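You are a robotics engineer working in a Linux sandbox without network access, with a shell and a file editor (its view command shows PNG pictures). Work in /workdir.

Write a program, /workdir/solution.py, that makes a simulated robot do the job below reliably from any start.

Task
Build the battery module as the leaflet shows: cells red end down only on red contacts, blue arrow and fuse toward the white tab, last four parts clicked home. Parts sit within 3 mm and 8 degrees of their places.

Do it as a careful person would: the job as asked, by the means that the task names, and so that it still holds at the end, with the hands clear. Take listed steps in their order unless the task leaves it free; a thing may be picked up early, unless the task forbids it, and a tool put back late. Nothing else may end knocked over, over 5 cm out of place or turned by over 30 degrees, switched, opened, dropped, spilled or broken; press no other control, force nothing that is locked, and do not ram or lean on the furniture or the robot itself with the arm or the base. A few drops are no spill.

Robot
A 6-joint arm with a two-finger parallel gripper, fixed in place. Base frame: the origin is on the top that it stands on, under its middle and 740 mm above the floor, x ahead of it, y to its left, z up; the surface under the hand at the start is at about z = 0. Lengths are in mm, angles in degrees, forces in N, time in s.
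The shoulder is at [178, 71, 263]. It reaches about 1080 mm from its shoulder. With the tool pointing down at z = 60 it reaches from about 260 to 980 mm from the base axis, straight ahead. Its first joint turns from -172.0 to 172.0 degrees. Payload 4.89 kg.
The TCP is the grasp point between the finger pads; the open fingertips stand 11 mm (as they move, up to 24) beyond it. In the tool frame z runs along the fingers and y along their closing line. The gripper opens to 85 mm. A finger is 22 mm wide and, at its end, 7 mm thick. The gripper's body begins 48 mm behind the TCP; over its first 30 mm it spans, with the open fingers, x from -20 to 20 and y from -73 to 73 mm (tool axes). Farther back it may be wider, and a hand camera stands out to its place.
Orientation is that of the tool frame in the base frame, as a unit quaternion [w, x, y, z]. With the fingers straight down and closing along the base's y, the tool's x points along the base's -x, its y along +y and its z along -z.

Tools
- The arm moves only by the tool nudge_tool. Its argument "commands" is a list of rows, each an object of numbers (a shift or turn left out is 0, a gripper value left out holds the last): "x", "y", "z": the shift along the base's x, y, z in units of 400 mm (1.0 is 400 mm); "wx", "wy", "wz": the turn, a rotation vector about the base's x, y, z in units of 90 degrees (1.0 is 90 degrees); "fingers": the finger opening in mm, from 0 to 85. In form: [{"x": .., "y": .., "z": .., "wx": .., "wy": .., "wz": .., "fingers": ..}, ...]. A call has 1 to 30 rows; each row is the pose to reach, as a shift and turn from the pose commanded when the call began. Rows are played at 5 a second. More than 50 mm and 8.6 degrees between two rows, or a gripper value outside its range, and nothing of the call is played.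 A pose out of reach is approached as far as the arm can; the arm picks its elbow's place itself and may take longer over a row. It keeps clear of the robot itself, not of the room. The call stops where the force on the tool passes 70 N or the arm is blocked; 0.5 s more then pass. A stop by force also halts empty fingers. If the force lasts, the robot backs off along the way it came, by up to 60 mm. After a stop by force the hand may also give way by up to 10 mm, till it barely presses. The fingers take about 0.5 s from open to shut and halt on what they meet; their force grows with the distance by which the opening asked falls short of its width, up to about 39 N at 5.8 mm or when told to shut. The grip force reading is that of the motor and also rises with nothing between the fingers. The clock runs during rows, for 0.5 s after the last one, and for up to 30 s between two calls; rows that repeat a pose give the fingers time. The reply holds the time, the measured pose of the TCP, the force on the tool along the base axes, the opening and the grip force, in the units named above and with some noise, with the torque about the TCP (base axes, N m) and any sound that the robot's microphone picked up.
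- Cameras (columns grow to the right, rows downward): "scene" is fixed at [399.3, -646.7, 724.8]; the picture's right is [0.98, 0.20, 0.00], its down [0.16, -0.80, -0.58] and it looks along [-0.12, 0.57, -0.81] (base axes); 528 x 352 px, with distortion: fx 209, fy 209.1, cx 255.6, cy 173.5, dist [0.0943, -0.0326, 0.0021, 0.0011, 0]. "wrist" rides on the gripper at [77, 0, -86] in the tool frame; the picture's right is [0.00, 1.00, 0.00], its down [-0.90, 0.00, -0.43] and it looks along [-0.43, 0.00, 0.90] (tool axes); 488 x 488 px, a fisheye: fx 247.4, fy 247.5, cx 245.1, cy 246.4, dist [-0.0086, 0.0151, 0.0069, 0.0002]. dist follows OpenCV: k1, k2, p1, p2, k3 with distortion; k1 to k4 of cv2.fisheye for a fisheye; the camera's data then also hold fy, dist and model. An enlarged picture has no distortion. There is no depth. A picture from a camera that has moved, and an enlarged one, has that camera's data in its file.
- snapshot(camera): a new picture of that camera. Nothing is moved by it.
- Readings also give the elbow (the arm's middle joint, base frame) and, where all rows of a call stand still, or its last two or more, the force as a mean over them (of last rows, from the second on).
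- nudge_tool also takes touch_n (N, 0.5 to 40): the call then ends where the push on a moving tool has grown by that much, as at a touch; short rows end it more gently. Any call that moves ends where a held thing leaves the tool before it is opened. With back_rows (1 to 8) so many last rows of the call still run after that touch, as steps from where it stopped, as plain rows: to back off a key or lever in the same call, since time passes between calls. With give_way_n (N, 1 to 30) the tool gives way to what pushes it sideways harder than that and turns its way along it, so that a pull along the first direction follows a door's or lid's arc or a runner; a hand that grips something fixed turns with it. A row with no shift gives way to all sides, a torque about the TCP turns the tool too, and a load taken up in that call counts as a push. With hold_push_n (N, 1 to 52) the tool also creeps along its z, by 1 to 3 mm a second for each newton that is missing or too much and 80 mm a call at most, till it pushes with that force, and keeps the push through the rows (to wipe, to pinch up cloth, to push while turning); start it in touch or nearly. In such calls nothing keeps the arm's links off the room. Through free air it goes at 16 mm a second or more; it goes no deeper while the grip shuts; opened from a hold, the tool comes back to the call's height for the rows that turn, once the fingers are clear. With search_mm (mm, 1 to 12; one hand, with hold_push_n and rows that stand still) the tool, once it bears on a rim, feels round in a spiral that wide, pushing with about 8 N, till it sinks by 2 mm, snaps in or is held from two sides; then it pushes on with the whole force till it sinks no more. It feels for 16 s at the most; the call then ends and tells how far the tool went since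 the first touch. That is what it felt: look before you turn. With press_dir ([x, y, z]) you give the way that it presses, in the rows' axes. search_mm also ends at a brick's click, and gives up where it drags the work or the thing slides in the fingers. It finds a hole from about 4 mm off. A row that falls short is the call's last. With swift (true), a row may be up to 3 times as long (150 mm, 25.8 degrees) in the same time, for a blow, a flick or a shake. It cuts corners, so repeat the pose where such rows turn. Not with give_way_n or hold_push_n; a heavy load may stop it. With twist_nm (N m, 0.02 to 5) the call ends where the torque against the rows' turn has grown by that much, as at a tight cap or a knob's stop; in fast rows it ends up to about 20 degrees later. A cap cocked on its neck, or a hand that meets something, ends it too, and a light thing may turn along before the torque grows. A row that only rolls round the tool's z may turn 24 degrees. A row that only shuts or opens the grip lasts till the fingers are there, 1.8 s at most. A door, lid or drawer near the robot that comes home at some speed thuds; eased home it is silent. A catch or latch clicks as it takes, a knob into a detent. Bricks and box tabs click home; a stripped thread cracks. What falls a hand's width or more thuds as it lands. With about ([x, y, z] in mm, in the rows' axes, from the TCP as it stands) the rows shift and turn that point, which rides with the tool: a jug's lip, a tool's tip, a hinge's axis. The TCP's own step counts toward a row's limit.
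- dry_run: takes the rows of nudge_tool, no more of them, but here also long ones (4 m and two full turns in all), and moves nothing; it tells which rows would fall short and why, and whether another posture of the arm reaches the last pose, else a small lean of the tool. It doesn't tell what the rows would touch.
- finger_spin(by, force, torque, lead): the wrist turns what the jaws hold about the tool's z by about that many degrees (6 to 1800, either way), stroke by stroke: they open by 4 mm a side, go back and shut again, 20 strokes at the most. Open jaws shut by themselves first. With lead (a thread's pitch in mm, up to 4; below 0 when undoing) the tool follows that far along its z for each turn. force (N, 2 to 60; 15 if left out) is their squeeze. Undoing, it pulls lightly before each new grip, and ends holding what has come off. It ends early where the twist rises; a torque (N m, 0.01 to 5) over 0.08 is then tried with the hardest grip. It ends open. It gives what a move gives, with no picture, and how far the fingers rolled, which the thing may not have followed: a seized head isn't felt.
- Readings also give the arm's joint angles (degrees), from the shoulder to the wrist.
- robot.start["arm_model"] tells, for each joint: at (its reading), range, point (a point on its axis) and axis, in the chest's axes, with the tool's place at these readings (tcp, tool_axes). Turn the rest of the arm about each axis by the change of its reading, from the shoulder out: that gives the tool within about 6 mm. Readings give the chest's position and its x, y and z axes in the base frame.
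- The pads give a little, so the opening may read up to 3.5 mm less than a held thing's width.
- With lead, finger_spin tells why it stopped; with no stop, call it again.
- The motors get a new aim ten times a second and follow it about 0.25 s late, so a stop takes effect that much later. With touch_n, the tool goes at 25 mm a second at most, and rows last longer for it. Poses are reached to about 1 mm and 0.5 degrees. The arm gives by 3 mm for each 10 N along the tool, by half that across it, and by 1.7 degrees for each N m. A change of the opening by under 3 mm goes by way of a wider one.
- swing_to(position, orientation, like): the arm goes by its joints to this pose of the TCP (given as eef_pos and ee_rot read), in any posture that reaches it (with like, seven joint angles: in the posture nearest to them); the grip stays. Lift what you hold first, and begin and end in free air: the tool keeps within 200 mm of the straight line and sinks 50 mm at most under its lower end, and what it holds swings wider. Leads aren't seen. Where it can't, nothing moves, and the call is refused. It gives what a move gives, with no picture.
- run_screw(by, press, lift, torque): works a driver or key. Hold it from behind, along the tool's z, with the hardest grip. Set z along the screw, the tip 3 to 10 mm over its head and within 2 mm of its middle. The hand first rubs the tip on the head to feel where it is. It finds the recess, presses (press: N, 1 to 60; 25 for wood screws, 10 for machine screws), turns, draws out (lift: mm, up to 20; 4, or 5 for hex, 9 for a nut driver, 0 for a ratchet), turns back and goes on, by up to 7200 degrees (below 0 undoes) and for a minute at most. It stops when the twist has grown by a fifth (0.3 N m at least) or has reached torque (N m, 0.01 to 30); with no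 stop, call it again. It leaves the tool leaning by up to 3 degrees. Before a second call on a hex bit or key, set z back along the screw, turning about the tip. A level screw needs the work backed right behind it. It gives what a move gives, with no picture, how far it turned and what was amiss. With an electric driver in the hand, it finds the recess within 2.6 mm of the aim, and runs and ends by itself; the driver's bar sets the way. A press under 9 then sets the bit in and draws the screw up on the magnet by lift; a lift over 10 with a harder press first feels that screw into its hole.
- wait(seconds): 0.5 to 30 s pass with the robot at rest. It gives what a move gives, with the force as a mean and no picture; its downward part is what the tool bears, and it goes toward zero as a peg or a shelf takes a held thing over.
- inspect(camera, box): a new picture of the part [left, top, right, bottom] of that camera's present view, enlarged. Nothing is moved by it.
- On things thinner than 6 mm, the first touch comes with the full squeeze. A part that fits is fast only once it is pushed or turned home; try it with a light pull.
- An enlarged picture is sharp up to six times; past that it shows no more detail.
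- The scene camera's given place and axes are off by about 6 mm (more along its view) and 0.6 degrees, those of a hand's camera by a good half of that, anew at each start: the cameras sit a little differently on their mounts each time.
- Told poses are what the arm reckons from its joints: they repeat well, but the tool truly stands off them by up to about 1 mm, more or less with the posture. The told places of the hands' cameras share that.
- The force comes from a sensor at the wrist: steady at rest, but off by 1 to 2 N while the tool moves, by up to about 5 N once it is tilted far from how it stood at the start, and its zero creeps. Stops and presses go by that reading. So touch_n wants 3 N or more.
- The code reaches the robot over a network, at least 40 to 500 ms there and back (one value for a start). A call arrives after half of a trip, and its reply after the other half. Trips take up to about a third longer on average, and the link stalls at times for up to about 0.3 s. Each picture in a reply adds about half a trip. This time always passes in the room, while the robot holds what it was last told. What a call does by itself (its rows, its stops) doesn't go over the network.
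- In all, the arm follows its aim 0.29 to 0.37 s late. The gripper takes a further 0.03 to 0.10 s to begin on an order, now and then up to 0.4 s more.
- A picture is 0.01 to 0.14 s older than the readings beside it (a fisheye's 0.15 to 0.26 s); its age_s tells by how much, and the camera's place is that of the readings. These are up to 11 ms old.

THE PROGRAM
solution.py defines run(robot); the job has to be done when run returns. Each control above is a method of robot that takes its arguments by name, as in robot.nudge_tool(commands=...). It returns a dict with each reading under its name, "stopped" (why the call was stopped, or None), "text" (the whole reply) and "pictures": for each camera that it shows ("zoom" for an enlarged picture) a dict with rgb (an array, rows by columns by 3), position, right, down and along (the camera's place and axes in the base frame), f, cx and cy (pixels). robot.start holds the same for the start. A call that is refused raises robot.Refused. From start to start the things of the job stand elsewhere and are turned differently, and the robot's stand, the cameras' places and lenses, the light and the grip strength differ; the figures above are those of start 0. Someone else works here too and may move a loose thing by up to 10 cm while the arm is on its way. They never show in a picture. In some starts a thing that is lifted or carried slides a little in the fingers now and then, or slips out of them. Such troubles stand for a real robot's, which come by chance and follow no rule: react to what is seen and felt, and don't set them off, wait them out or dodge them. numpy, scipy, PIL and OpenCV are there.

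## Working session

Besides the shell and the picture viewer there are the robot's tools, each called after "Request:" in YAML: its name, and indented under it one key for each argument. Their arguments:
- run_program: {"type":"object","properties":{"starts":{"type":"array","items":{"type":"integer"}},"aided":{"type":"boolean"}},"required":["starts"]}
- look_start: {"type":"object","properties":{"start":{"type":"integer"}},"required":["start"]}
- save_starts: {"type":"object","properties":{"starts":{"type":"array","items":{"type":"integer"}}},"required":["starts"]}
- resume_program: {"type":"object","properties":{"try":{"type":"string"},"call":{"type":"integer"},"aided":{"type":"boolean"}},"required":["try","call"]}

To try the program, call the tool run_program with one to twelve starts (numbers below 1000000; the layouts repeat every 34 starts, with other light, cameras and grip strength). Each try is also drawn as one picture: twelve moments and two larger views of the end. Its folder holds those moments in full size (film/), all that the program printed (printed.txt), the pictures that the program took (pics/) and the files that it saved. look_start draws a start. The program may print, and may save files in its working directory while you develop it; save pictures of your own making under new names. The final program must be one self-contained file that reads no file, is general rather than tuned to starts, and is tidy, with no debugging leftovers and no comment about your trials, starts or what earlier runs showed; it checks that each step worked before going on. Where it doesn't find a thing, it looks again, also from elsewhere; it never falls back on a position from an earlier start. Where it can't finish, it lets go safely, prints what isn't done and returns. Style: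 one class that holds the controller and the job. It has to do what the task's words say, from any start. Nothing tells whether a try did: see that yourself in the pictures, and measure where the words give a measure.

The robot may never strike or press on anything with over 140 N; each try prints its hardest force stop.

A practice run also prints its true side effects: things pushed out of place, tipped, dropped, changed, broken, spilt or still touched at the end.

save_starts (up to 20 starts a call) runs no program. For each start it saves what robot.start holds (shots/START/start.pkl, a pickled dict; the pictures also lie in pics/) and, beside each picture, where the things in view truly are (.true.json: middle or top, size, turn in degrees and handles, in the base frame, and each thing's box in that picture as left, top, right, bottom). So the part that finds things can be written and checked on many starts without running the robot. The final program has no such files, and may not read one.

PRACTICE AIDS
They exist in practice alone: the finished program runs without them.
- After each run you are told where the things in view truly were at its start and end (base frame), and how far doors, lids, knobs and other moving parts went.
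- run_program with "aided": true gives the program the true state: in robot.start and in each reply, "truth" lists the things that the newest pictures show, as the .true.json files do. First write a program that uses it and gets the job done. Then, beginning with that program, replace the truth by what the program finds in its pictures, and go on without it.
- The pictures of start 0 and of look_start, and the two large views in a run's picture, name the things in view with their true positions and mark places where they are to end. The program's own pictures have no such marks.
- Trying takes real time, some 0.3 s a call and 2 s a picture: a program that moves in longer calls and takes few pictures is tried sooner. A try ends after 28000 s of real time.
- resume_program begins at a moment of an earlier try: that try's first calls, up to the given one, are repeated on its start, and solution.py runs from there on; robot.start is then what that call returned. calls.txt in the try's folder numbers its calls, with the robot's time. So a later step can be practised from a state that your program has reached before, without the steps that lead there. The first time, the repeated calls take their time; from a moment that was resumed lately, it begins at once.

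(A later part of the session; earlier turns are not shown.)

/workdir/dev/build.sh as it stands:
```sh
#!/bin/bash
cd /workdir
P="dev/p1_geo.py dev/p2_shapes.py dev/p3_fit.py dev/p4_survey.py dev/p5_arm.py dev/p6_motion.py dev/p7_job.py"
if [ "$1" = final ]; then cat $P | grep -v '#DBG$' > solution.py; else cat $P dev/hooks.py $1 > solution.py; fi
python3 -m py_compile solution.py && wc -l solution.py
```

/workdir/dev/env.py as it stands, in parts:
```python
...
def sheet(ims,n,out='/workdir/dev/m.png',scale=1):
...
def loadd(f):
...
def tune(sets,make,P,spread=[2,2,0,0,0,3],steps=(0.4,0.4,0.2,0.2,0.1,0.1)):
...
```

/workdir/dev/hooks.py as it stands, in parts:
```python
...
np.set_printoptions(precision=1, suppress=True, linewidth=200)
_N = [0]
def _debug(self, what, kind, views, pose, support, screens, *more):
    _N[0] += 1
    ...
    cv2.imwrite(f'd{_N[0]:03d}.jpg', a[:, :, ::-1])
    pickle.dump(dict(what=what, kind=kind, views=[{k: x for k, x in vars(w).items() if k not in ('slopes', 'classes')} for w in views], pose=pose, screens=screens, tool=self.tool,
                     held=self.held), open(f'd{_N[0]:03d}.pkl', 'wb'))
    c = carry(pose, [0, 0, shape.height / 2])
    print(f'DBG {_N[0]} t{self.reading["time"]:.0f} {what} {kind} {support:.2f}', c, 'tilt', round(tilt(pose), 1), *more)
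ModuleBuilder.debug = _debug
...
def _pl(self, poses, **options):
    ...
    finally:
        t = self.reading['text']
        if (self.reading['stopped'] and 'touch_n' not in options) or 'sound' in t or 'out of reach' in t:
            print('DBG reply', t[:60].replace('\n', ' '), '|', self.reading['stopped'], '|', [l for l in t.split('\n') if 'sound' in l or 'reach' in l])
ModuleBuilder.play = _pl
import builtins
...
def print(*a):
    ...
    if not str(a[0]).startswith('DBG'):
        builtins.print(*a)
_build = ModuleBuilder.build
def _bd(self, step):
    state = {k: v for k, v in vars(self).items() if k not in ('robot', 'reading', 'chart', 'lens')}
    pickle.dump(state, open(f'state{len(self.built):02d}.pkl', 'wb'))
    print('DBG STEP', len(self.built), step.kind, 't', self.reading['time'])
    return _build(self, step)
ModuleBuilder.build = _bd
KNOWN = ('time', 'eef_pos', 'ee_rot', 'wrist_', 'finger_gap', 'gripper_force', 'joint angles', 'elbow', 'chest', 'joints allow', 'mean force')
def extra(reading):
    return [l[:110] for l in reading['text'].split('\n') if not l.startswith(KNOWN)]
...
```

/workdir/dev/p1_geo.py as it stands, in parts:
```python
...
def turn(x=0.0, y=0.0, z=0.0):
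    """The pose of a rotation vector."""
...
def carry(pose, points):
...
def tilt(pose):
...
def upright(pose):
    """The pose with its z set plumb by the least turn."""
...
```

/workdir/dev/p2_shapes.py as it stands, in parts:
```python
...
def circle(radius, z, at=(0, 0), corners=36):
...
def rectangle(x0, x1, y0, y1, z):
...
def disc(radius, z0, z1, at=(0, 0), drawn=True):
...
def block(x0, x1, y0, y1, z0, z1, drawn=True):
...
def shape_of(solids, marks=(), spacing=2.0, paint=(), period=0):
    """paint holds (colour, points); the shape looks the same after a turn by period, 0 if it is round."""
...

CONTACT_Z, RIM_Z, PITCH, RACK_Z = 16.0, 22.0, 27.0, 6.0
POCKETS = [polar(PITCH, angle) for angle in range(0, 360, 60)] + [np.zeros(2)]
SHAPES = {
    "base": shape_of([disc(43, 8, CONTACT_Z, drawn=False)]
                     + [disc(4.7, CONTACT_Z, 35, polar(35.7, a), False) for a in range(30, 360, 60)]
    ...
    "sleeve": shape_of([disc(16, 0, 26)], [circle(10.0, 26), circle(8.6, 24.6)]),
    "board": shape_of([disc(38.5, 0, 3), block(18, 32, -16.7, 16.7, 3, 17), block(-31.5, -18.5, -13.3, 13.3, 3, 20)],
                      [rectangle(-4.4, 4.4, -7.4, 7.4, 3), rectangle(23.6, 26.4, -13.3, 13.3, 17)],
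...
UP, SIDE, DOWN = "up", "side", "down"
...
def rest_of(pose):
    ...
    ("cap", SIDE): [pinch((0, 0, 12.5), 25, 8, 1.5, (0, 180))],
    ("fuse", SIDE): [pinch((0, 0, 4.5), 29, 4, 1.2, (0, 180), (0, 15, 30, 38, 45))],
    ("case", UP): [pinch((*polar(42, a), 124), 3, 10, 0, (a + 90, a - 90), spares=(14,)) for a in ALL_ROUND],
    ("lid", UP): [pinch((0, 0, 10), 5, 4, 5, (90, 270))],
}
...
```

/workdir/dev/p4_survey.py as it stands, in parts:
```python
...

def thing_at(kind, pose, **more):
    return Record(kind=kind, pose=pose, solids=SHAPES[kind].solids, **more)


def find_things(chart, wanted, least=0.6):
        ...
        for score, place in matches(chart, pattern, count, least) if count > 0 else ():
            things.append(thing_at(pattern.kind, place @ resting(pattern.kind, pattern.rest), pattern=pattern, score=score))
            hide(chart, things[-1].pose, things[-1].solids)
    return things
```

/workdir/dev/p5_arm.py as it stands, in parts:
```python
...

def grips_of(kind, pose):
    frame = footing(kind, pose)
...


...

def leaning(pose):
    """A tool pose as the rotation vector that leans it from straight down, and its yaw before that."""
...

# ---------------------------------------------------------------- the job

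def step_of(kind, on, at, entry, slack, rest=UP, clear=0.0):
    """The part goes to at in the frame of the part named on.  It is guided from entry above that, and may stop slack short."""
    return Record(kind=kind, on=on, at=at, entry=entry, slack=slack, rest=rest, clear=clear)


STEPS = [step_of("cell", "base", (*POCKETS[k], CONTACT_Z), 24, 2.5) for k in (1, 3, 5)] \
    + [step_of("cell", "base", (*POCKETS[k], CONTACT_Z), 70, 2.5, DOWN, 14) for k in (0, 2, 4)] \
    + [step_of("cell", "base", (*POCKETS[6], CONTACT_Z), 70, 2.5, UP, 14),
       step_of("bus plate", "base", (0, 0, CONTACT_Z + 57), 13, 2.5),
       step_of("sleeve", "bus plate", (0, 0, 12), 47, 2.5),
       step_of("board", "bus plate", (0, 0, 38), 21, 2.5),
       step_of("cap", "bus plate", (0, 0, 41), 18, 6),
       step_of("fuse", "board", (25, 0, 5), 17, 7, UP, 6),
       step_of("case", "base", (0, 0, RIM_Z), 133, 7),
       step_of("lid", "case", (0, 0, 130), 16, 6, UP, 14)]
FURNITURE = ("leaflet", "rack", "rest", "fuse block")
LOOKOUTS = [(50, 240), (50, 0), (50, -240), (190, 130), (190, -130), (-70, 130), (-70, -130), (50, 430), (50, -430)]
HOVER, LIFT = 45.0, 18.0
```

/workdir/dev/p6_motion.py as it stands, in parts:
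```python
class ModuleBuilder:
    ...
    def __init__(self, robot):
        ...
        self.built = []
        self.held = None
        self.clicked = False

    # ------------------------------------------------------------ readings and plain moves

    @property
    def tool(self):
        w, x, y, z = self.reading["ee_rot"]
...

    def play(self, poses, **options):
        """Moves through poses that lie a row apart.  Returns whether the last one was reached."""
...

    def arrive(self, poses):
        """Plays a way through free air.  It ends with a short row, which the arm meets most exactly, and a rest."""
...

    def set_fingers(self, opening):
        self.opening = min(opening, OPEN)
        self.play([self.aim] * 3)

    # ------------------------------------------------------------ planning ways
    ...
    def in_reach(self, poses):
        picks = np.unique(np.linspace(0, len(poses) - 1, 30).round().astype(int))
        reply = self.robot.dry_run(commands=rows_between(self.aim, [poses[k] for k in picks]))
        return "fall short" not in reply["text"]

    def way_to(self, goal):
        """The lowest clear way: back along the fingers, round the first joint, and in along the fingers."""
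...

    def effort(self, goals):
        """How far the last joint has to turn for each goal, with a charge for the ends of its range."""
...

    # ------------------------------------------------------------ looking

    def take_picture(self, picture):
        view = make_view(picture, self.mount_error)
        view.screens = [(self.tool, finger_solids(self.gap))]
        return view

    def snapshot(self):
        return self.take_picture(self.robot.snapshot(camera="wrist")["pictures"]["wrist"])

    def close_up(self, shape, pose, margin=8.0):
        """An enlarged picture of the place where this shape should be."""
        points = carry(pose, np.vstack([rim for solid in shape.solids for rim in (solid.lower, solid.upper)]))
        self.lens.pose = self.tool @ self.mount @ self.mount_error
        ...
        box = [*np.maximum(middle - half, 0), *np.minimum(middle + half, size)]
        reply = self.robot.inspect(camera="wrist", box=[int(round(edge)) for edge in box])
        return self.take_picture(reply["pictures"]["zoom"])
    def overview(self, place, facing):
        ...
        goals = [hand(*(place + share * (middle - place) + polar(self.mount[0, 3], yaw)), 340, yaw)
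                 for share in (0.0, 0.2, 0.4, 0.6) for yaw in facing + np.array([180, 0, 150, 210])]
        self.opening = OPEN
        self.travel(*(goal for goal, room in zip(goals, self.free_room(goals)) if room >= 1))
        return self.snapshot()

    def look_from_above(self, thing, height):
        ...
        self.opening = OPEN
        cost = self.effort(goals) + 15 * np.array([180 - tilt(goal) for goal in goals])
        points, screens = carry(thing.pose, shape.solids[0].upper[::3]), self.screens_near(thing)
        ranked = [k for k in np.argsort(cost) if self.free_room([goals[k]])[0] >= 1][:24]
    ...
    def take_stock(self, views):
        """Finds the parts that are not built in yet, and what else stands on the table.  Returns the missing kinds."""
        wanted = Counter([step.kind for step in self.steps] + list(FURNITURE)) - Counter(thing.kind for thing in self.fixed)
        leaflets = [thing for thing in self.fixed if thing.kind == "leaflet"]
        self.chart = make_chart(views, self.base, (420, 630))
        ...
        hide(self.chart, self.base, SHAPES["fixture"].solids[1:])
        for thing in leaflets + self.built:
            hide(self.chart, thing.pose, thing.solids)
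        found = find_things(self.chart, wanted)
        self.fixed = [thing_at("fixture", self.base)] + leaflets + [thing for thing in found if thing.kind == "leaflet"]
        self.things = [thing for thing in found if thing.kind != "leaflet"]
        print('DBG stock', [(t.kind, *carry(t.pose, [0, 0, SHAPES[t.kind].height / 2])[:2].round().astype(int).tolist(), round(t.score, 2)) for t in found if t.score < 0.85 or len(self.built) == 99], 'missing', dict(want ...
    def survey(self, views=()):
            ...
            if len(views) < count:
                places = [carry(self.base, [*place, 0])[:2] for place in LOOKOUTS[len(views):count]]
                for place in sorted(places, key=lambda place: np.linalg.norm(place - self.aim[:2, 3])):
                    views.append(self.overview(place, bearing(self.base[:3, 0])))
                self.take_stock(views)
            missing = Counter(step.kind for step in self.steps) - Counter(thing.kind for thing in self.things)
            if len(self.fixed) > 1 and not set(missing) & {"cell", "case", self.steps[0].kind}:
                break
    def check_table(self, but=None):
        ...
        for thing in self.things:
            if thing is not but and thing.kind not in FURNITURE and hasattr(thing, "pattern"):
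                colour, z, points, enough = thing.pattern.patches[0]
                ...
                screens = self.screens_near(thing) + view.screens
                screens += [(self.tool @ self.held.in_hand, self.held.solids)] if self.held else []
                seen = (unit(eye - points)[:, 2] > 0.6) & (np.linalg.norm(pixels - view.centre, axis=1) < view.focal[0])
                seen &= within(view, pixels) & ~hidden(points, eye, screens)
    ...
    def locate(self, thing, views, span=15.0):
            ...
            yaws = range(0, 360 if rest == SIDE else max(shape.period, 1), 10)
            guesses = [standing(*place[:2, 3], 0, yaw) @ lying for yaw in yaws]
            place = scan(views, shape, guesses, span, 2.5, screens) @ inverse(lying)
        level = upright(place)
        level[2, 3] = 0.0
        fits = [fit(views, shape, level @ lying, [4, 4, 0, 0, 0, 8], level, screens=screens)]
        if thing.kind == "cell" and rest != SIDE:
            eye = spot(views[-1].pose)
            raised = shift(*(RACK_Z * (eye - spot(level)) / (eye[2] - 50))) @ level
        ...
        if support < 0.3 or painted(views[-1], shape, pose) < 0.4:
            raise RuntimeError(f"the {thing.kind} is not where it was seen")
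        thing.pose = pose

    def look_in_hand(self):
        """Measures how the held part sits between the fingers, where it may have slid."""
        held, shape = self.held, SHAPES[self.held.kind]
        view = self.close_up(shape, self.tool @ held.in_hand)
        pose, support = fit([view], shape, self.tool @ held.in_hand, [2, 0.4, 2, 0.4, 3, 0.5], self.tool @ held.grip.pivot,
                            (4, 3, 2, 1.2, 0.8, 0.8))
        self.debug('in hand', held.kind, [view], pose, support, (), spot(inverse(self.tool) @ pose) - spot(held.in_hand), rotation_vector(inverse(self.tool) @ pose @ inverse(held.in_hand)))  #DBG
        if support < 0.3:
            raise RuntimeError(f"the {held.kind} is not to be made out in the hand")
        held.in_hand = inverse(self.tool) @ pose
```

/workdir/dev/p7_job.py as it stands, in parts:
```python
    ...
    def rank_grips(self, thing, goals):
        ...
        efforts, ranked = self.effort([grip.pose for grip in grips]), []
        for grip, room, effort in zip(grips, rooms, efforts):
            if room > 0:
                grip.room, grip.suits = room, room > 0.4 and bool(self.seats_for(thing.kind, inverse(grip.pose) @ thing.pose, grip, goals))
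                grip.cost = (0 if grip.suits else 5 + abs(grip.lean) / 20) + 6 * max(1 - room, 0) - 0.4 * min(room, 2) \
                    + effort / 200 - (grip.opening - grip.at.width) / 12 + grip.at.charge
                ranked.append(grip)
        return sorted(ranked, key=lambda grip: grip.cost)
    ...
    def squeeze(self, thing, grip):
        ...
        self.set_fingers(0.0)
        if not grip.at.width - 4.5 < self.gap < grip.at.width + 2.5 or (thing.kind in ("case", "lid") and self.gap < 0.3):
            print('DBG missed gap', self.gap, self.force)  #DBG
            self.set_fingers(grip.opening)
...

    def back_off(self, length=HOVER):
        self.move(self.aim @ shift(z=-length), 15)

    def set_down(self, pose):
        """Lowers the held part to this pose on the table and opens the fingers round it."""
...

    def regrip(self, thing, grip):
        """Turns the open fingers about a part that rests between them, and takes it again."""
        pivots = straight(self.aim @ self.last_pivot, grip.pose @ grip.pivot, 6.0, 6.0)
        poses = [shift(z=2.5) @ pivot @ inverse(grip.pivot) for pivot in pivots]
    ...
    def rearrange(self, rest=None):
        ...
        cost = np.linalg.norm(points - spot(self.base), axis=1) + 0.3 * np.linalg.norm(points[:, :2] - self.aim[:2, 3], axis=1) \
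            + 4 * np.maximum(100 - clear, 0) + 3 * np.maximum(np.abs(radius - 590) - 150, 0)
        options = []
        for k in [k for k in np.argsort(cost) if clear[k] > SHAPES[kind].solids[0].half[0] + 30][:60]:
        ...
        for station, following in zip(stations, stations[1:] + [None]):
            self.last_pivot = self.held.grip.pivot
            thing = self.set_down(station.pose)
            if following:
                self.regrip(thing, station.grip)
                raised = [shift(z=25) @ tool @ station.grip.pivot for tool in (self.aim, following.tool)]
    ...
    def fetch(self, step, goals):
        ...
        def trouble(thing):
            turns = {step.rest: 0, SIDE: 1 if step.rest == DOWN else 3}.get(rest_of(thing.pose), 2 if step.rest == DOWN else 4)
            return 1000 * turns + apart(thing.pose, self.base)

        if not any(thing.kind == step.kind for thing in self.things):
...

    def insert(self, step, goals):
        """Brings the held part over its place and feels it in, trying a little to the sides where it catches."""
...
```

```bash
cd /workdir; cat > /tmp/a.py <<'E'
exec(open('/workdir/dev/env.py').read())
D=[loadd(f) for f in sorted(glob.glob('/workdir/runs/01[345]_start0/d*.pkl'))]
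def sets(kind):
    S=[d for d in D if d['kind']==kind and d['what']=='locate' and len(d['views'])==2][:4]
    for d in S:
        r=rest_of(d['pose']);f=upright(footing(kind,d['pose']));f[2,3]=0;d['pose']=f@resting(kind,r)
    print(kind,len(S),end=' ')
    return S
tune(sets('cap'),lambda r,h,z:shape_of([disc(r,z,h)]),dict(r=12.5,h=18,z=0))
tune(sets('fuse'),lambda t,t0,w,z0,z1,bt,y0,y1,e:shape_of([block(-t,t0,-w,w,z0,z1),block(-bt,bt,-y1,-y0,e,z0),block(-bt,bt,y0,y1,e,z0)],spacing=1),dict(t=4.5,t0=4.5,w=14.5,z0=12,z1=33,bt=.8,y0=5,y1=12.6,e=0))
tune(sets('lid'),lambda r,z0,z1,ri,b,l,bz:shape_of([disc(r,z0,z1)],[circle(ri,z1),rectangle(-b,b,-l,l,bz)]),dict(r=43,z0=7,z1=14,ri=38,b=2.8,l=36,bz=14))
tune(sets('case'),lambda r,h,ri:shape_of([disc(r,0,h)],[circle(ri,h)],4),dict(r=43,h=136,ri=40.6))
tune(sets('sleeve'),lambda r,h,b:shape_of([disc(r,0,h)],[circle(b,h)]),dict(r=16,h=26,b=10))
tune(sets('board'),lambda r,t,a,b,c,h,d,e,f,g,s,l:shape_of([disc(r,0,t),block(a,b,-c,c,t,h),block(-d,-e,-f,f,t,g)],[rectangle(25-s,25+s,-l,l,h)],2.5),dict(r=38.5,t=3,a=18,b=32,c=16.7,h=17,d=31.5,e=18.5,f=13.3,g=20,s=1.4,l=13.3))
tune(sets('bus plate'),lambda r,z0,z1,a,b,t:shape_of([disc(r,z0,z1),block(-a,a,-b,b,z1,t)],[carry(turn(z=k), rectangle(-20.2, 20.2, 18.4, 28.4, z1+.3)) for k in (0, 120, 240)],1.5),dict(r=40,z0=8,z1=12,a=4,b=7,t=51.5))
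ims=[]
for f in ('015_start0/d012','015_start0/d013','015_start0/d014','015_start0/d015','015_start0/d018','015_start0/d020','015_start0/d022','015_start0/d025'):
    ims.append(cv2.imread(f'/workdir/runs/{f}.jpg')[:,:,::-1])
sheet(ims,4)
E
time python3 /tmp/a.py
```

```text
cap 4 {'r': 12.4, 'h': 17.7, 'z': 0.6} [0.9, 0.91, 0.89, 0.91]
fuse 4 {'t': 4.0, 't0': 3.8, 'w': 14.2, 'z0': 11.9, 'z1': 32.6, 'bt': 0.4, 'y0': 5.1, 'y1': 12.9, 'e': 0.0} [0.94, 0.94, 0.92, 0.91]
lid 2 {'r': 43.0, 'z0': 4.3, 'z1': 13.3, 'ri': 37.9, 'b': 1.2, 'l': 34.4, 'bz': 11.6} [0.83, 0.83]
case 2 {'r': 42.6, 'h': 135.1, 'ri': 41.4} [0.61, 0.62]
sleeve 1 {'r': 16.0, 'h': 26.0, 'b': 9.6} [0.73]
board 1 {'r': 38.6, 't': 1.9, 'a': 18.4, 'b': 31.5, 'c': 17.1, 'h': 15.6, 'd': 31.9, 'e': 18.9, 'f': 13.2, 'g': 19.5, 's': 1.4, 'l': 13.2} [0.83]
bus plate 2 {'r': 40.0, 'z0': 10.7, 'z1': 11.2, 'a': 4.0, 'b': 7.0, 't': 51.1} [0.89, 0.92]
real	0m20.648s
user	0m19.738s
sys	0m0.803s
```

View /workdir/dev/m.png

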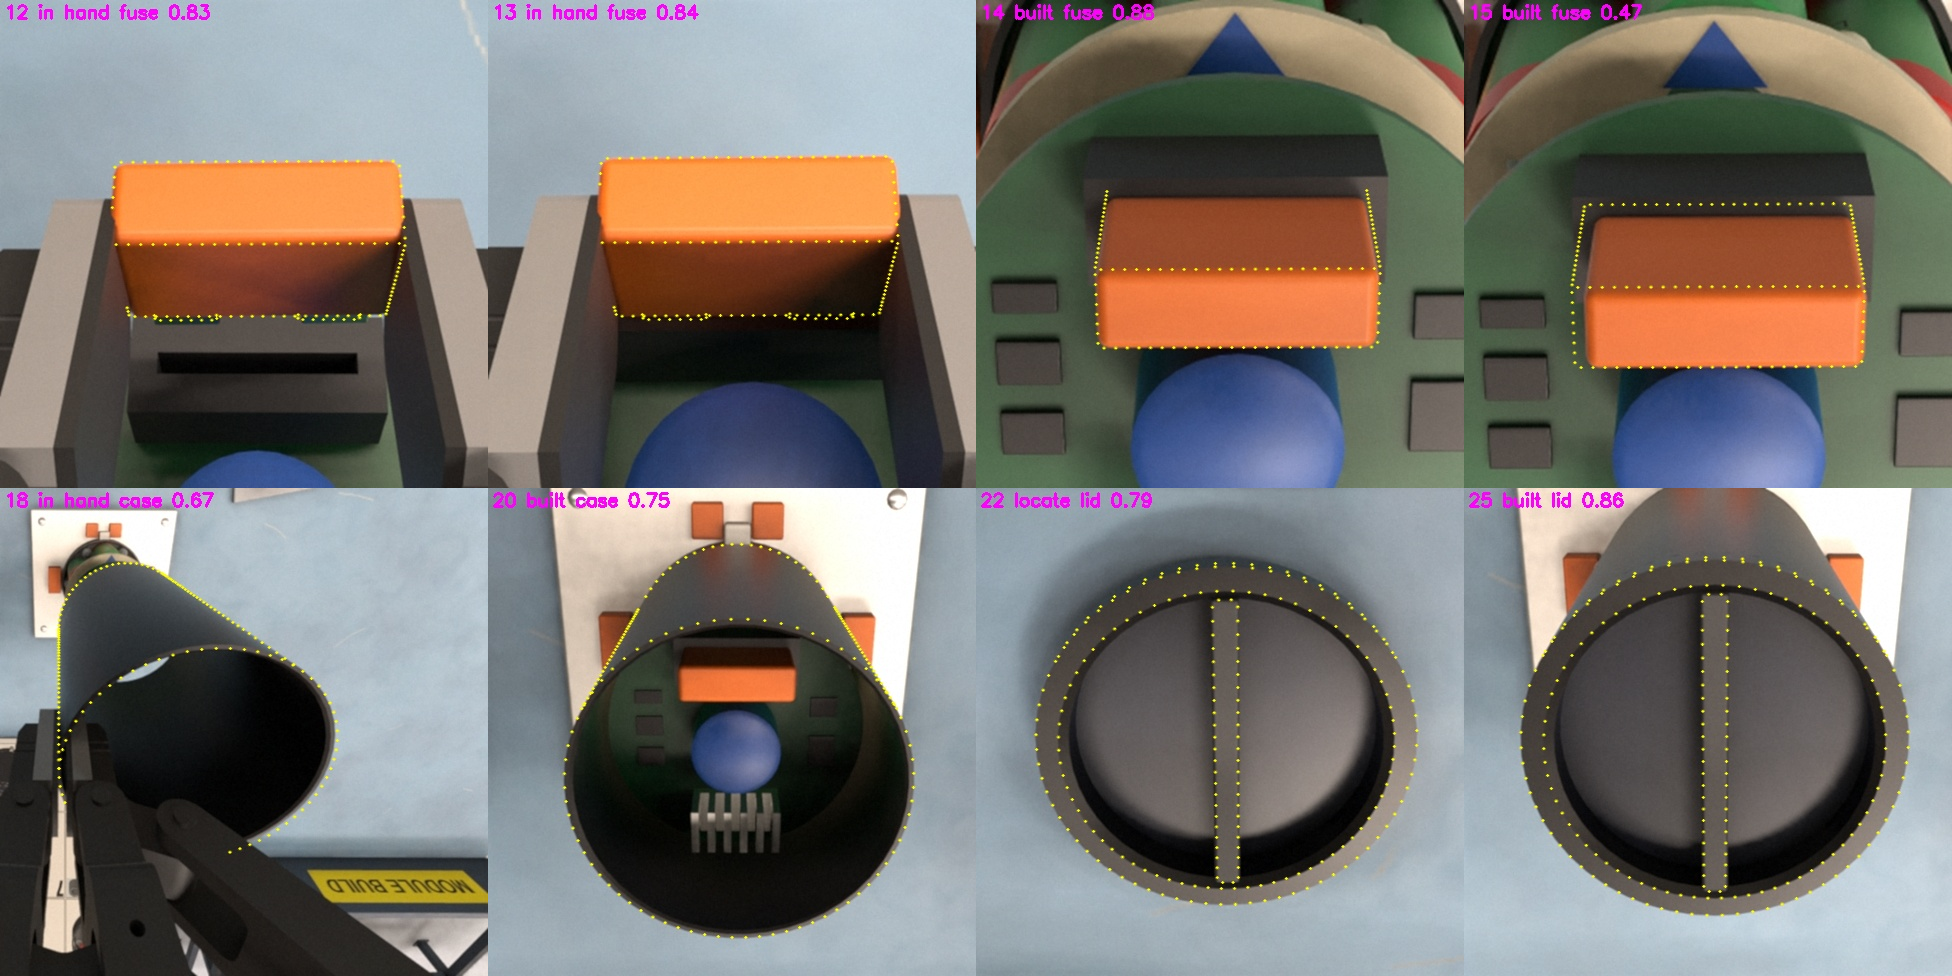

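```bash
cd /workdir; cp -r dev /tmp/dev_bak1; python3 - <<'E'
def sub(f,a,b):
    s=open(f).read(); assert s.count(a)==1,(f,a,s.count(a)); open(f,'w').write(s.replace(a,b))
def cut(f,a,b,new):
    s=open(f).read(); i=s.index(a); j=s.index(b,i) if b else len(s); open(f,'w').write(s[:i]+new+s[j:])
f='dev/p2_shapes.py'
sub(f,'16.0, 22.0, 27.0, 6.0','16.0, 24.0, 27.0, 6.0')
cut(f,'    "board": shape_of','    "rack"','''    "board": shape_of([disc(38.5, 0, 2.5), block(18.3, 31.7, -17, 17, 2.5, 16.3), block(-31.7, -18.7, -13.2, 13.2, 2.5, 20)],
                      [rectangle(-4.4, 4.4, -7.4, 7.4, 2.5), rectangle(23.6, 26.4, -13.3, 13.3, 16.3)],
                      2.5, [("dark", rectangle(20.5, 29.5, -12, 12, 16.4))], 360),
    "cap": shape_of([disc(12.35, 0.3, 17.9)],
                    paint=[("blue", np.vstack([circle(8, 18.1, corners=8), circle(12.7, 9, corners=8)]))]),
    "fuse": shape_of([block(-4.25, 4.25, -14.3, 14.3, 12, 32.8), block(-0.4, 0.4, -12.9, -5.1, 0, 12),
                      block(-0.4, 0.4, 5.1, 12.9, 0, 12)], spacing=1.2,
                     paint=[("orange", np.array(list(itertools.product((-4.6, 4.6), (-11, 0, 11), (16, 29)))))], period=180),
    "case": shape_of([disc(42.8, 0, 136)], [circle(41.4, 136)], 4.0),
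    "lid": shape_of([disc(40.6, 0, 6, drawn=False), disc(43, 6, 14)],
                    [circle(38, 14), rectangle(-2.8, 2.8, -36, 36, 14)], 3.0, period=180),
''')
sub(f,'}\n\n\n\n# ---','}\n\n\n# ---')
sub(f,'polar(42, a), 124)','polar(41.5, a), 124)')
sub(f,'[pinch((0, 0, 4.5), 29, 4, 1.2, (0, 180), (0, 15, 30, 38, 45))]','[pinch((0, 0, 4.5), 29, 4, 1.2, (0, 180), (0, 15, 30, 38, 45))]')
sub(f,'[pinch((0, 0, 10), 5, 4, 5, (90, 270))]','[pinch((0, 0, 10), 5.6, 4, 5, (90, 270))]')
f='dev/p5_arm.py'
cut(f,'\n\n\n# ---------------------------------------------------------------- the job',None,'''

# ---------------------------------------------------------------- the job

def step_of(kind, on, at, entry, slack, rest=UP, clear=0.0, click=0.0):
    """The part goes to at in the frame of the part named on.

    It is felt in from entry above that, and is past all that it can catch on at slack.  The hand lets go
    at clear above it at the latest.  click is the hardest push for a part that snaps in.
    """
    return Record(kind=kind, on=on, at=at, entry=entry, slack=slack, rest=rest, clear=clear, click=click)


STEPS = [step_of("cell", "base", (*POCKETS[k], CONTACT_Z), 24, 2.5) for k in (1, 3, 5)] \\
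    + [step_of("cell", "base", (*POCKETS[k], CONTACT_Z), 70, 2.5, DOWN, clear=14) for k in (0, 2, 4)] \\
    + [step_of("cell", "base", (*POCKETS[6], CONTACT_Z), 70, 2.5, clear=14),
       step_of("bus plate", "base", (0, 0, CONTACT_Z + 56.5), 13, 2.8),
       step_of("sleeve", "bus plate", (0, 0, 12), 47, 4),
       step_of("board", "bus plate", (0, 0, 38), 21, 4),
       step_of("cap", "board", (0, 0, 2.5), 18, 5, click=26),
       step_of("fuse", "board", (25, 0, 4.3), 16, 8, clear=5, click=14),
       step_of("case", "base", (0, 0, RIM_Z), 133, 4, click=26),
       step_of("lid", "case", (0, 0, 129.5), 14, 4, clear=14, click=26)]
PRESS_POINTS = {"cap": (0, 0, 18), "fuse": (0, 0, 33), "case": (0, 42, 136), "lid": (0, 0, 14)}
SIDE_STEPS = [polar(radius, way) for radius in (1.2, 2.4) for way in (0, 180, 90, 270)]
FURNITURE = ("leaflet", "rack", "rest", "fuse block")
LOOKOUTS = [(50, 240), (50, 0), (50, -240), (190, 130), (190, -130), (-70, 130), (-70, -130), (50, 430), (50, -430)]
HOVER, LIFT, TRIES = 45.0, 18.0, 7
''')
sub(f,'''def leaning(pose):''','''def within_reach(pose):
    """The pose, drawn in toward the shoulder as far as the arm's length asks."""
    inward = np.append(unit(SHOULDER[:2] - pose[:2, 3]), 0.0)
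    options = [pose] + [shift(*(inward * length)) @ pose for length in range(15, 150, 15)]
    return options[np.argmax(posture(np.array(options))[0])]


def leaning(pose):''')
sub('dev/p4_survey.py','''def thing_at(kind, pose, **more):
    return Record(kind=kind, pose=pose, solids=SHAPES[kind].solids, **more)''','''def thing_at(kind, pose, pattern=None, floor=0.0):
    """pattern is what it was found by; floor is the height of what it rests on."""
    return Record(kind=kind, pose=pose, solids=SHAPES[kind].solids, pattern=pattern, floor=floor)''')
sub('dev/p4_survey.py','''pattern=pattern, score=score))
''','''pattern))
            things[-1].score = score  #DBG
''')
f='dev/p6_motion.py'
sub(f,'''        self.held = None
        self.clicked = False

''','''        self.held = None
        self.left_at = None
        self.snaps = 0
        self.failures = 0
        self.chance = np.random.default_rng(0)

''')
cut(f,'    def play(self','    def arrive','''    def ask(self, control, **arguments):
        """Calls one of the robot's controls, and keeps count of the parts heard to snap in and to pop out."""
        try:
            reply = getattr(self.robot, control)(**arguments)
        except self.robot.Refused as refusal:
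            raise RuntimeError(f"the robot refused: {refusal}") from refusal
        for line in reply["text"].splitlines():
            if line.startswith("heard:"):
                self.snaps += line.count("snap") - line.count("pop")
                print('DBG', line, self.snaps, control)  #DBG
        return reply

    def play(self, poses, **options):
        """Moves through poses that lie a row apart.  Returns whether the last one was reached."""
        for first in range(0, len(poses), 30):
            part = poses[first:first + 30]
            rows = [{**row, "fingers": float(self.opening)} for row in rows_between(self.aim, part)]
            self.reading = self.ask("nudge_tool", commands=rows, **options)
            cut = bool(self.reading["stopped"]) or "out of reach" in self.reading["text"]
            self.aim = self.tool if cut else part[-1]
            if self.held and self.gap < least_gap(self.held.grip):
                kind, self.held = self.held.kind, None
                raise RuntimeError(f"the {kind} has left the fingers")
            if cut:
                return False
        return True

''')
sub('dev/p5_arm.py','''def grips_of(kind, pose):''','''def least_gap(grip):
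    """Fingers that read less than this hold nothing."""
    return max(grip.at.width - 4.5, grip.at.width / 3)


def grips_of(kind, pose):''')
sub(f,'''    def set_fingers(self, opening):
        self.opening = min(opening, OPEN)
        self.play([self.aim] * 3)
''','''    def creep(self, floor, limit, unloaded):
        """Goes straight down bit by bit, till the tool is at floor, a snap or pop is heard, or it pushes with limit."""
        snaps = self.snaps
        for _ in range(50):
            if self.tool[2, 3] <= floor or self.snaps != snaps or self.force[2] - unloaded > limit:
                break
            self.play([shift(z=-0.8) @ self.aim])
            print('DBG creep', round(self.tool[2, 3] - floor, 1), self.force - [0, 0, unloaded])  #DBG

    def ease_off(self):
        self.play([shift(z=max(self.tool[2, 3] - self.aim[2, 3], 0.0)) @ self.aim] * 2)

    def set_fingers(self, opening):
        self.opening = min(opening, OPEN)
        self.play([self.aim] * 3)

    def back_off(self, length=HOVER):
        self.move(self.aim @ shift(z=-length), 15)

    def withdraw(self):
        """Goes into free air, straight up or, with an empty hand, back along the fingers if there is more room."""
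        self.aim = self.tool
        ways = [[shift(*(way * length)) @ self.aim for length in range(10, 260, 10)]
                for way in ([np.array([0, 0, 1.0])] + ([] if self.held else [-self.aim[:3, 2]]))]
        rooms = [np.minimum(self.free_room(way), 1.5) for way in ways]
        best = int(np.argmax([room[:10].sum() for room in rooms]))
        self.play(ways[best][:max(np.argmax(rooms[best]), 2) + 1])
''')
sub(f,'reply = self.robot.dry_run(commands','reply = self.ask("dry_run", commands')
cut(f,'    def way_to(self','    def effort','''    def way_to(self, goal, wary):
        """The lowest clear way: back along the fingers, round the first joint, and in along the fingers."""
        start = self.aim
        needed = np.clip(self.free_room([start, goal]).min() - 0.15, -9.0, 1.0)
        lowest, far, checks = min(start[2, 3], goal[2, 3]), apart(start, goal) > 120, 0
        for rise, bulge in sorted(itertools.product(range(0, 400, 25), (0, 80, 160)), key=lambda pair: pair[0] + pair[1]):
            up, over = (within_reach(pose @ shift(z=(lowest + rise - pose[2, 3]) / min(pose[2, 2], -0.5)))
                        if lowest + rise > pose[2, 3] else pose for pose in (start, goal))
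            crossing = swing_round(up, over, bulge)
            if self.free_room(crossing, far and wary).min() < (1.0 if rise or far else needed):
                continue
            way = (straight(start, up) if up is not start else []) + crossing \\
                + (straight(over, goal) if over is not goal else [])
            if self.free_room([pose for a, b in zip([start] + way, way) for pose in straight(a, b, 16.0)]).min() >= needed:
                if self.in_reach(way):
                    return way
                checks += 1
                print('DBG dry run falls short', rise, bulge, spot(goal))  #DBG
                if checks == 5:
                    break
        return None

    def travel(self, *goals):
        """Goes to the first of the goals that a clear way leads to, and returns its number."""
        for wary, (number, goal) in itertools.product((True, False), enumerate(goals[:6])):
            way = self.way_to(goal, wary)
            if way is not None:
                if number or not wary: print('DBG travel option', number, wary)  #DBG
                self.arrive(way)
                return number
        print('DBG no way', spot(self.aim), [spot(g) for g in goals[:3]], self.free_room([self.aim, *goals[:6]]))  #DBG
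        raise RuntimeError("there is no clear way")

''')
sub(f,'''        view.screens = [(self.tool, finger_solids(self.gap))]
        return view

    def snapshot(self):
        return self.take_picture(self.robot.snapshot(camera="wrist")["pictures"]["wrist"])
''','''        view.screens = [(self.tool, finger_solids(self.gap))]
        return view

    def snapshot(self):
        view = self.take_picture(self.ask("snapshot", camera="wrist")["pictures"]["wrist"])
        if self.held:
            view.screens.append((self.tool @ self.held.in_hand, self.held.solids))
        return view
''')
sub(f,'self.robot.inspect(camera="wrist"','self.ask("inspect", camera="wrist"')
sub(f,'''for yaw in facing + np.array([180, 0, 150, 210])]
        self.opening = OPEN
''','''for yaw in facing + np.array([180, 0, 150, 210])]
        if not self.held:
            self.opening = OPEN
''')
sub(f,'''        """Finds the parts that are not built in yet, and what else stands on the table.  Returns the missing kinds."""
        wanted = Counter([step.kind for step in self.steps] + list(FURNITURE)) - Counter(thing.kind for thing in self.fixed)
''','''        """Finds the parts that are not built in yet, and what else stands on the table."""
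        astray = [thing for thing in self.things if thing.floor]
        known = self.fixed + astray + ([self.held] if self.held else [])
        wanted = Counter([step.kind for step in self.steps] + list(FURNITURE)) - Counter(thing.kind for thing in known)
''')
sub(f,'''        for thing in leaflets + self.built:
            hide(self.chart, thing.pose, thing.solids)
        found = find_things(self.chart, wanted)
''','''        for thing in leaflets + astray + self.built:
            hide(self.chart, thing.pose, thing.solids)
        found = find_things(self.chart, wanted, 0.6 if self.failures < 3 else 0.45)
''')
sub(f,'''self.things = [thing for thing in found if thing.kind != "leaflet"]''','''self.things = astray + [thing for thing in found if thing.kind != "leaflet"]''')
sub(f,'''                places = [carry(self.base, [*place, 0])[:2] for place in LOOKOUTS[len(views):count]]
''','''                places = [carry(self.base, [*place, 0])[:2] + self.scatter(15, 2) for place in LOOKOUTS[len(views):count]]
''')
sub(f,'''            missing = Counter(step.kind for step in self.steps) - Counter(thing.kind for thing in self.things)
''','''            found = self.things + ([self.held] if self.held else [])
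            missing = Counter(step.kind for step in self.steps) - Counter(thing.kind for thing in found)
''')
sub(f,'''{"cell", "case", self.steps[0].kind}''','''{"cell", "case", *(step.kind for step in self.steps[:1])}''')
sub(f,'''    # ------------------------------------------------------------ looking
''','''    def scatter(self, size, count):
        """Random numbers that grow with the failures at this step, so that no try repeats the one before."""
        return self.chance.uniform(-size, size, count) * min(self.failures, 4)

    # ------------------------------------------------------------ looking
''')
sub(f,'''for goal in goals])
        points, screens = carry(thing.pose''','''for goal in goals]) + self.scatter(60, len(goals))
        points, screens = carry(thing.pose''')
sub(f,'and hasattr(thing, "pattern"):','and thing.pattern:')
sub(f,'''                screens += [(self.tool @ self.held.in_hand, self.held.solids)] if self.held else []
''','')
sub(f,'''standing(*place[:2, 3], 0, yaw) @ lying''','''standing(*place[:2, 3], thing.floor, yaw) @ lying''')
sub(f,'''        level[2, 3] = 0.0
''','''        level[2, 3] = thing.floor
''')
sub(f,'''        if thing.kind == "cell" and rest != SIDE:
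            eye''','''        if thing.kind == "cell" and rest != SIDE and not thing.floor:
            eye''')
sub(f,'''            raise RuntimeError(f"the {thing.kind} is not where it was seen")
''','''            thing.floor = 0.0
            raise RuntimeError(f"the {thing.kind} is not where it was seen")
''')
cut(f,'    def look_in_hand',None,'''    def look_in_hand(self):
        """Measures how the held part sits between the fingers, where it may have slid or swung."""
        held, shape = self.held, SHAPES[self.held.kind]
        guess, pivot = self.tool @ held.in_hand, self.tool @ held.grip.pivot
        view = self.close_up(shape, guess, 10)
        spread = [2, 1, 2, 1, 3, 1] if held.kind == "case" else [1.5, 0.5, 1.5, 0.4, 3, 0.5]
        slides = {(0.0, 0.0, 0.0)} | {tuple(np.round(way * length)) for way in (pivot[:3, 2], -np.eye(3)[2]) for length in (5, 10)}
        fits = []
        for slide, swing in itertools.product(slides, (0, 7, -7)):
            frame = shift(*slide) @ pivot
            pose, support = fit([view], shape, frame @ turn(y=swing) @ inverse(pivot) @ guess, spread, frame, (3, 2, 1.2, 0.8, 0.8))
            fits.append((support - 0.01 * np.linalg.norm(slide) - 0.006 * abs(swing), pose))
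        support, pose = max(fits, key=lambda result: result[0])
        self.debug('in hand', held.kind, [view], pose, support, (), spot(inverse(self.tool) @ pose) - spot(held.in_hand), rotation_vector(inverse(self.tool) @ pose @ inverse(held.in_hand)))  #DBG
        if support < 0.25:
            raise RuntimeError(f"the {held.kind} is not to be made out in the hand")
        held.in_hand = inverse(self.tool) @ pose
''')
f='dev/p7_job.py'
sub(f,'''        for grip, room, effort in zip(grips, rooms, efforts):
''','''        for grip, room, effort, luck in zip(grips, rooms, efforts, self.scatter(0.4, len(grips))):
''')
sub(f,'''/ 12 + grip.at.charge
''','''/ 12 + grip.at.charge + luck
                if thing.kind == "fuse" and grip.suits:
                    grip.cost += abs(grip.lean - 33) / 30
''')
sub(f,'''        if not grip.at.width - 4.5 < self.gap < grip.at.width + 2.5 or (thing.kind in ("case", "lid") and self.gap < 0.3):
''','''        if not least_gap(grip) < self.gap < grip.at.width + 2.5:
            self.set_fingers(0.0)
        if not least_gap(grip) < self.gap < grip.at.width + 2.5:
''')
cut(f,'    def back_off','    def set_down','')
sub(f,'''    def regrip(self, thing, grip):
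        """Turns the open fingers about a part that rests between them, and takes it again."""
        pivots = straight(self.aim @ self.last_pivot,''','''    def regrip(self, thing, before, grip):
        """Turns the open fingers about a part that rests between them, and takes it again."""
        pivots = straight(self.aim @ before.pivot,''')
sub(f,'''            self.last_pivot = self.held.grip.pivot
''','''            before = self.held.grip
''')
sub(f,'self.regrip(thing, station.grip)','self.regrip(thing, before, station.grip)')
sub(f,'''np.maximum(np.abs(radius - 590) - 150, 0)
''','''np.maximum(np.abs(radius - 590) - 150, 0) + self.scatter(30, len(points))
''')
sub(f,'''            return 1000 * turns + apart(thing.pose, self.base)
''','''            return 1000 * turns + apart(thing.pose, self.base) + self.scatter(150, 1)[0] - 9000 * bool(thing.floor)
''')
cut(f,'    def insert(self',None,'''    def way_in(self, step, tool):
        """The tool's poses from the step's entry to where the hand has done its part."""
        if step.kind == "case":
            stack = next(thing.pose for thing in self.built if thing.kind == "board")
            over_stack = shift(*(spot(stack) - spot(self.base))[:2]) @ tool
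            return [shift(z=step.entry) @ over_stack, shift(z=48) @ over_stack, shift(z=20) @ tool, shift(z=step.slack) @ tool]
        stop = step.slack if step.click else -3.0
        if step.kind == "cell" and step.clear:
            tips = carry(tool, [[side * 11, 0, tip_length(self.gap)] for side in (1, -1)])[:, 2].min()
            stop = CONTACT_Z + SHAPES["cell"].height + 1.5 - tips
        return [shift(z=step.entry) @ tool, shift(z=stop) @ tool]

    def enter(self, step, tool, way, unloaded):
        """Feels the held part along its way in.  Returns whether it got past all that it can catch on."""
        if step.kind == "fuse":
            self.creep(way[-1][2, 3], 4.0, unloaded)
        elif step.kind == "case":
            any(self.feel(pose, 4.0, 2.4) for pose in way)
        else:
            self.feel(way[-1], 6.0, slow=step.slack + 4)
        print('DBG felt', spot(self.tool) - spot(tool), self.force, bool(self.reading["stopped"]))  #DBG
        return self.tool[2, 3] < (way[-1][2, 3] + 1.0 if step.click else max(way[-1][2, 3], tool[2, 3]) + step.slack)

    def insert(self, step, goals):
        """Brings the held part over its place and feels it in.  Where it catches: looks again, then tries to the sides."""
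        held, snaps = self.held, self.snaps
        seats = self.seats_for(step.kind, held.in_hand, held.grip, goals)
        self.left_at = seats[self.travel(*(shift(z=step.entry + 12) @ seat @ inverse(held.in_hand) for seat in seats))]
        for aside in [None, None] + SIDE_STEPS:
            if aside is None:
                self.look_in_hand()
            tool = self.base @ shift(*(() if aside is None else aside)) @ inverse(self.base) @ self.left_at @ inverse(held.in_hand)
            entry, *way = self.way_in(step, tool)
            self.move(entry, 15)
            unloaded = self.force[2]
            entered = self.enter(step, tool, way, unloaded)
            if entered and step.click and self.snaps == snaps:
                self.creep(tool[2, 3] - 6, step.click, unloaded)
            if self.snaps < snaps:
                raise RuntimeError("a part has popped out")
            if entered or self.snaps > snaps:
                self.ease_off()
                return
            self.play(straight(self.aim, shift(z=entry[2, 3] + 3 - self.aim[2, 3]) @ self.aim, 8))
        raise RuntimeError(f"the {step.kind} does not go in")

    def inspect_built(self, step, goal):
        """Makes sure that the step's part sits in its place, and measures it and the part that it has moved along."""
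        shape, views = SHAPES[step.kind], []
        thing = thing_at(step.kind, goal)
        top, screens = carry(goal, [0, 0, shape.height * (step.rest == UP)]), self.screens_near(thing)
        under = next((other for other in self.built if other.kind == step.on and step.on != "case"), None)
        self.opening = OPEN
        self.built.append(thing)
        try:
            for yaws in ((0, 30, -30), (120, -120, 90, -90)):
                self.travel(*(hand(*top[:2], top[2] + 90, leaning(self.aim)[1] + yaw) for yaw in yaws))
                views.append(self.close_up(SHAPES[under.kind], under.pose) if under else self.close_up(shape, goal))
                starts = [scan(views, shape, [shift(z=z) @ goal], span, 1.5, screens) for z, span in ((0, 0), (0, 3), (6, 9), (14, 9))]
                fits = [fit(views, shape, start, [1.5, 1.5, 1.5, 1.5, 1.5, 3], screens=screens) for start in starts]
                pose, support = max(fits, key=lambda result: result[1] - 0.008 * np.linalg.norm(spot(result[0]) - spot(goal)))
                off, askew = spot(pose) - spot(goal), np.linalg.norm(rotation_vector(pose @ inverse(goal)))
                self.debug('built', step.kind, views, pose, support, screens, off, rotation_vector(pose @ inverse(goal)))  #DBG
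                seated = support > 0.4 and np.linalg.norm(off[:2]) < (4.5 if under else 3.5) and abs(off[2]) < 3.5 and askew < 7
                if seated:
                    break
        finally:
            self.built.pop()
        if not seated:
            if support > 0.5:
                self.things.append(thing_at(step.kind, pose, floor=footing(step.kind, pose)[2, 3]))
            raise RuntimeError(f"the {step.kind} does not sit in its place")
        thing.pose = shift(*spot(pose)) @ shift(*-spot(goal)) @ goal
        if step.kind in ("bus plate", "board"):
            thing.pose = upright(pose)
        if under:
            screens, shape = [(thing.pose, thing.solids)], SHAPES[under.kind]
            pose, support = fit(views, shape, scan(views, shape, [under.pose], 3, 1.5, screens), [1.5, 1.5, 0.3, 0, 0, 2], screens=screens)
            print('DBG under', under.kind, round(support, 2), spot(pose) - spot(under.pose), spot(pose) - spot(self.base), round(bearing(pose[:3, 0]) - bearing(self.base[:3, 0]), 1))  #DBG
            if support > 0.4:
                under.pose = pose
        self.built.append(thing)

    def secure(self):
        """Presses with the fingertips on the parts that should have snapped in, as long as one of the snaps is lacking."""
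        due = [(step, thing) for step, thing in zip(STEPS, self.built) if step.click]
        for step, thing in due[-1:] if len(due) > 2 else due:
            if self.snaps < len(due):
                point, self.opening = spot(thing.pose) + self.base[:3, :3] @ PRESS_POINTS[thing.kind], 0.0
                goals = [hand(*point[:2], point[2] + tip_length(0) + 10, bearing(self.base[:3, 0]) + yaw) for yaw in (0, 180)]
                self.travel(*(goals[k] for k in np.argsort(self.effort(goals))))
                unloaded = self.force[2]
                self.move(shift(z=-5) @ self.aim)
                self.creep(self.aim[2, 3] - 12, step.click + 2 * self.failures, unloaded)
                self.back_off(30)
        if self.snaps < len(due):
            raise RuntimeError("a part has not clicked home")

    def build(self):
        """Does the next step, or as much of it as is left after a mishap."""
        step = self.steps[0]
        if self.left_at is None:
            self.secure()
            goals = self.goals_for(step)
            self.fetch(step, goals)
            self.insert(step, goals)
            self.let_go(6.0)
            self.back_off(30)
        goal, self.left_at = self.left_at, None
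        self.inspect_built(step, goal)
        self.steps.pop(0)

    def recover(self):
        """Goes into free air, looks the table over anew, and frees the hand."""
        if self.held:
            self.left_at = None
        self.withdraw()
        if self.chart and self.steps:
            self.survey()
        if self.held:
            self.rearrange()

    def persist(self, action):
        """Tries an action till it works, with a recovery after each failure."""
        for self.failures in range(TRIES):
            try:
                if self.failures:
                    self.recover()
                return action()
            except RuntimeError as trouble:
                print(f"Trouble: {trouble}.")
        raise RuntimeError("too many tries have failed")

    def park(self):
        """Sets down what is still in the hand, and lifts the open hand clear."""
        for action in (self.withdraw, self.rearrange if self.held else None, self.lower_and_release, self.withdraw):
            try:
                if action:
                    action()
            except RuntimeError as trouble:
                print(f"Trouble: {trouble}.")

    def lower_and_release(self):
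        """Lowers a part that is still held till it touches what is under it, and lets go."""
        if self.held:
            self.feel(shift(z=-self.aim[2, 3]) @ self.aim)
            self.let_go()

    def run(self):
        try:
            self.persist(self.set_up)
            while self.steps:
                self.persist(self.build)
            self.persist(self.secure)
            print("The module is built.")
        except RuntimeError as trouble:
            undone = [step.kind for step in self.steps] or ["the last click"]
            print(f"Given up, as {trouble}.  Not done: {', '.join(undone)}.")
        self.park()


def run(robot):
    ModuleBuilder(robot).run()
''')
f='dev/hooks.py'
cut(f,'_build = ModuleBuilder.build','KNOWN','''_build = ModuleBuilder.build
def _bd(self):
    state = {k: v for k, v in vars(self).items() if k not in ('robot', 'reading', 'chart', 'lens')}
    if not self.failures:
        pickle.dump(state, open(f'state{len(self.built):02d}.pkl', 'wb'))
    print('DBG STEP', len(self.built), self.steps[0].kind, 't', self.reading['time'])
    return _build(self)
ModuleBuilder.build = _bd
''')
cut(f,"        if (self.reading['stopped'] and","ModuleBuilder.play = _pl","""        if (self.reading['stopped'] and 'touch_n' not in options) or 'out of reach' in t:
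            print('DBG reply', self.reading['time'], spot(self.tool), self.force, self.gap, extra(self.reading))
""")
sub(f,"""        builtins.print(*a)""","""        builtins.print(*a, '@', _T[0])""")
sub(f,"_N = [0]","_N = [0]; _T = [0]")
sub(f,"        t = self.reading['text']\n","        t = self.reading['text']; _T[0] = self.reading['time']\n")
E
cat > dev/resume.py <<'E'

def restored(robot, folder, step):
    robot.start = {**robot.start, 'pictures': robot.snapshot(camera='wrist')['pictures']}
    self = ModuleBuilder(robot)
    aim = self.aim
    vars(self).update(pickle.load(open(f'/workdir/runs/{folder}/state{step:02d}.pkl', 'rb')))
    self.aim, self.steps = aim, list(STEPS[step:])
    self.set_up = self.survey
    return self
E
dev/build.sh; grep -n "def persist" -A12 solution.py | head -5
```

```text
1615 solution.py
1521:    def persist(self, action):
1522-        """Tries an action till it works, with a recovery after each failure."""
1523-        for self.failures in range(TRIES):
1524-            try:
1525-                if self.failures:
```

```bash
cd /workdir; cat > dev/ed.py <<'E'
def sub(f,a,b):
    f='/workdir/dev/'+f
    s=open(f).read(); assert s.count(a)==1,(f,a,s.count(a)); open(f,'w').write(s.replace(a,b))
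def cut(f,a,b,new):
    f='/workdir/dev/'+f
    s=open(f).read(); i=s.index(a); j=s.index(b,i) if b else len(s); open(f,'w').write(s[:i]+new+s[j:])
P1,P2,P3,P4,P5,P6,P7,H='p1_geo.py p2_shapes.py p3_fit.py p4_survey.py p5_arm.py p6_motion.py p7_job.py hooks.py'.split()
E
python3 - <<'E'
exec(open('/workdir/dev/ed.py').read())
sub(P7,'''            any(self.feel(pose, 4.0, 2.4) for pose in way)
''','''            for pose in way:
                if self.feel(pose, 4.0, 2.4):
                    break
''')
sub(P7,'''        self.left_at = seats[self.travel(''','''        self.left_at = goals[0]
        self.left_at = seats[self.travel(''')
sub(P7,'''        goal, self.left_at = self.left_at, None
        self.inspect_built(step, goal)
''','''        self.inspect_built(step, self.left_at)
''')
sub(P7,'''            self.built.pop()
        if not seated:''','''            self.built.pop()
        self.left_at = None
        if not seated:''')
sub(P7,'''        if self.held:
            self.left_at = None
''','''        if self.left_at is not None and (self.held or apart(self.tool, self.base) > 120):
            self.left_at = None
''')
sub(H,'''def _debug(self,''','''_TR = [[]]
_ask = ModuleBuilder.ask
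def _as(self, control, **arguments):
    r = _ask(self, control, **arguments)
    if control in ('inspect', 'snapshot'):
        _TR[0] = r.get('truth') or []
    return r
ModuleBuilder.ask = _as
def _true(kind, c, tight):
    ts = [t for t in _TR[0] if kind.split()[-1] == t['name'].split()[-1]]
    if not ts:
        return ''
    t = min(ts, key=lambda t: np.linalg.norm(np.array(t['centre']) - c))
    return f"| true-est {np.array(t['centre']) - c} tilt {t['tilt']} yaw {t['yaw']}"
def _debug(self,''')
sub(H,"round(tilt(pose), 1), *more)","round(tilt(pose), 1), *more, _true(kind, c, 0))")
sub(H,"""    pickle.dump(dict(what=""","""    if what != 'locate' or len(views) > 1 or support < 0.6: pickle.dump(dict(what=""")
E
dev/build.sh; df -h /workdir | tail -1; du -sh runs/013_start0
```

```text
1632 solution.py
/dev/vda        252G  2.0G   80G   3% /
118M	runs/013_start0
```

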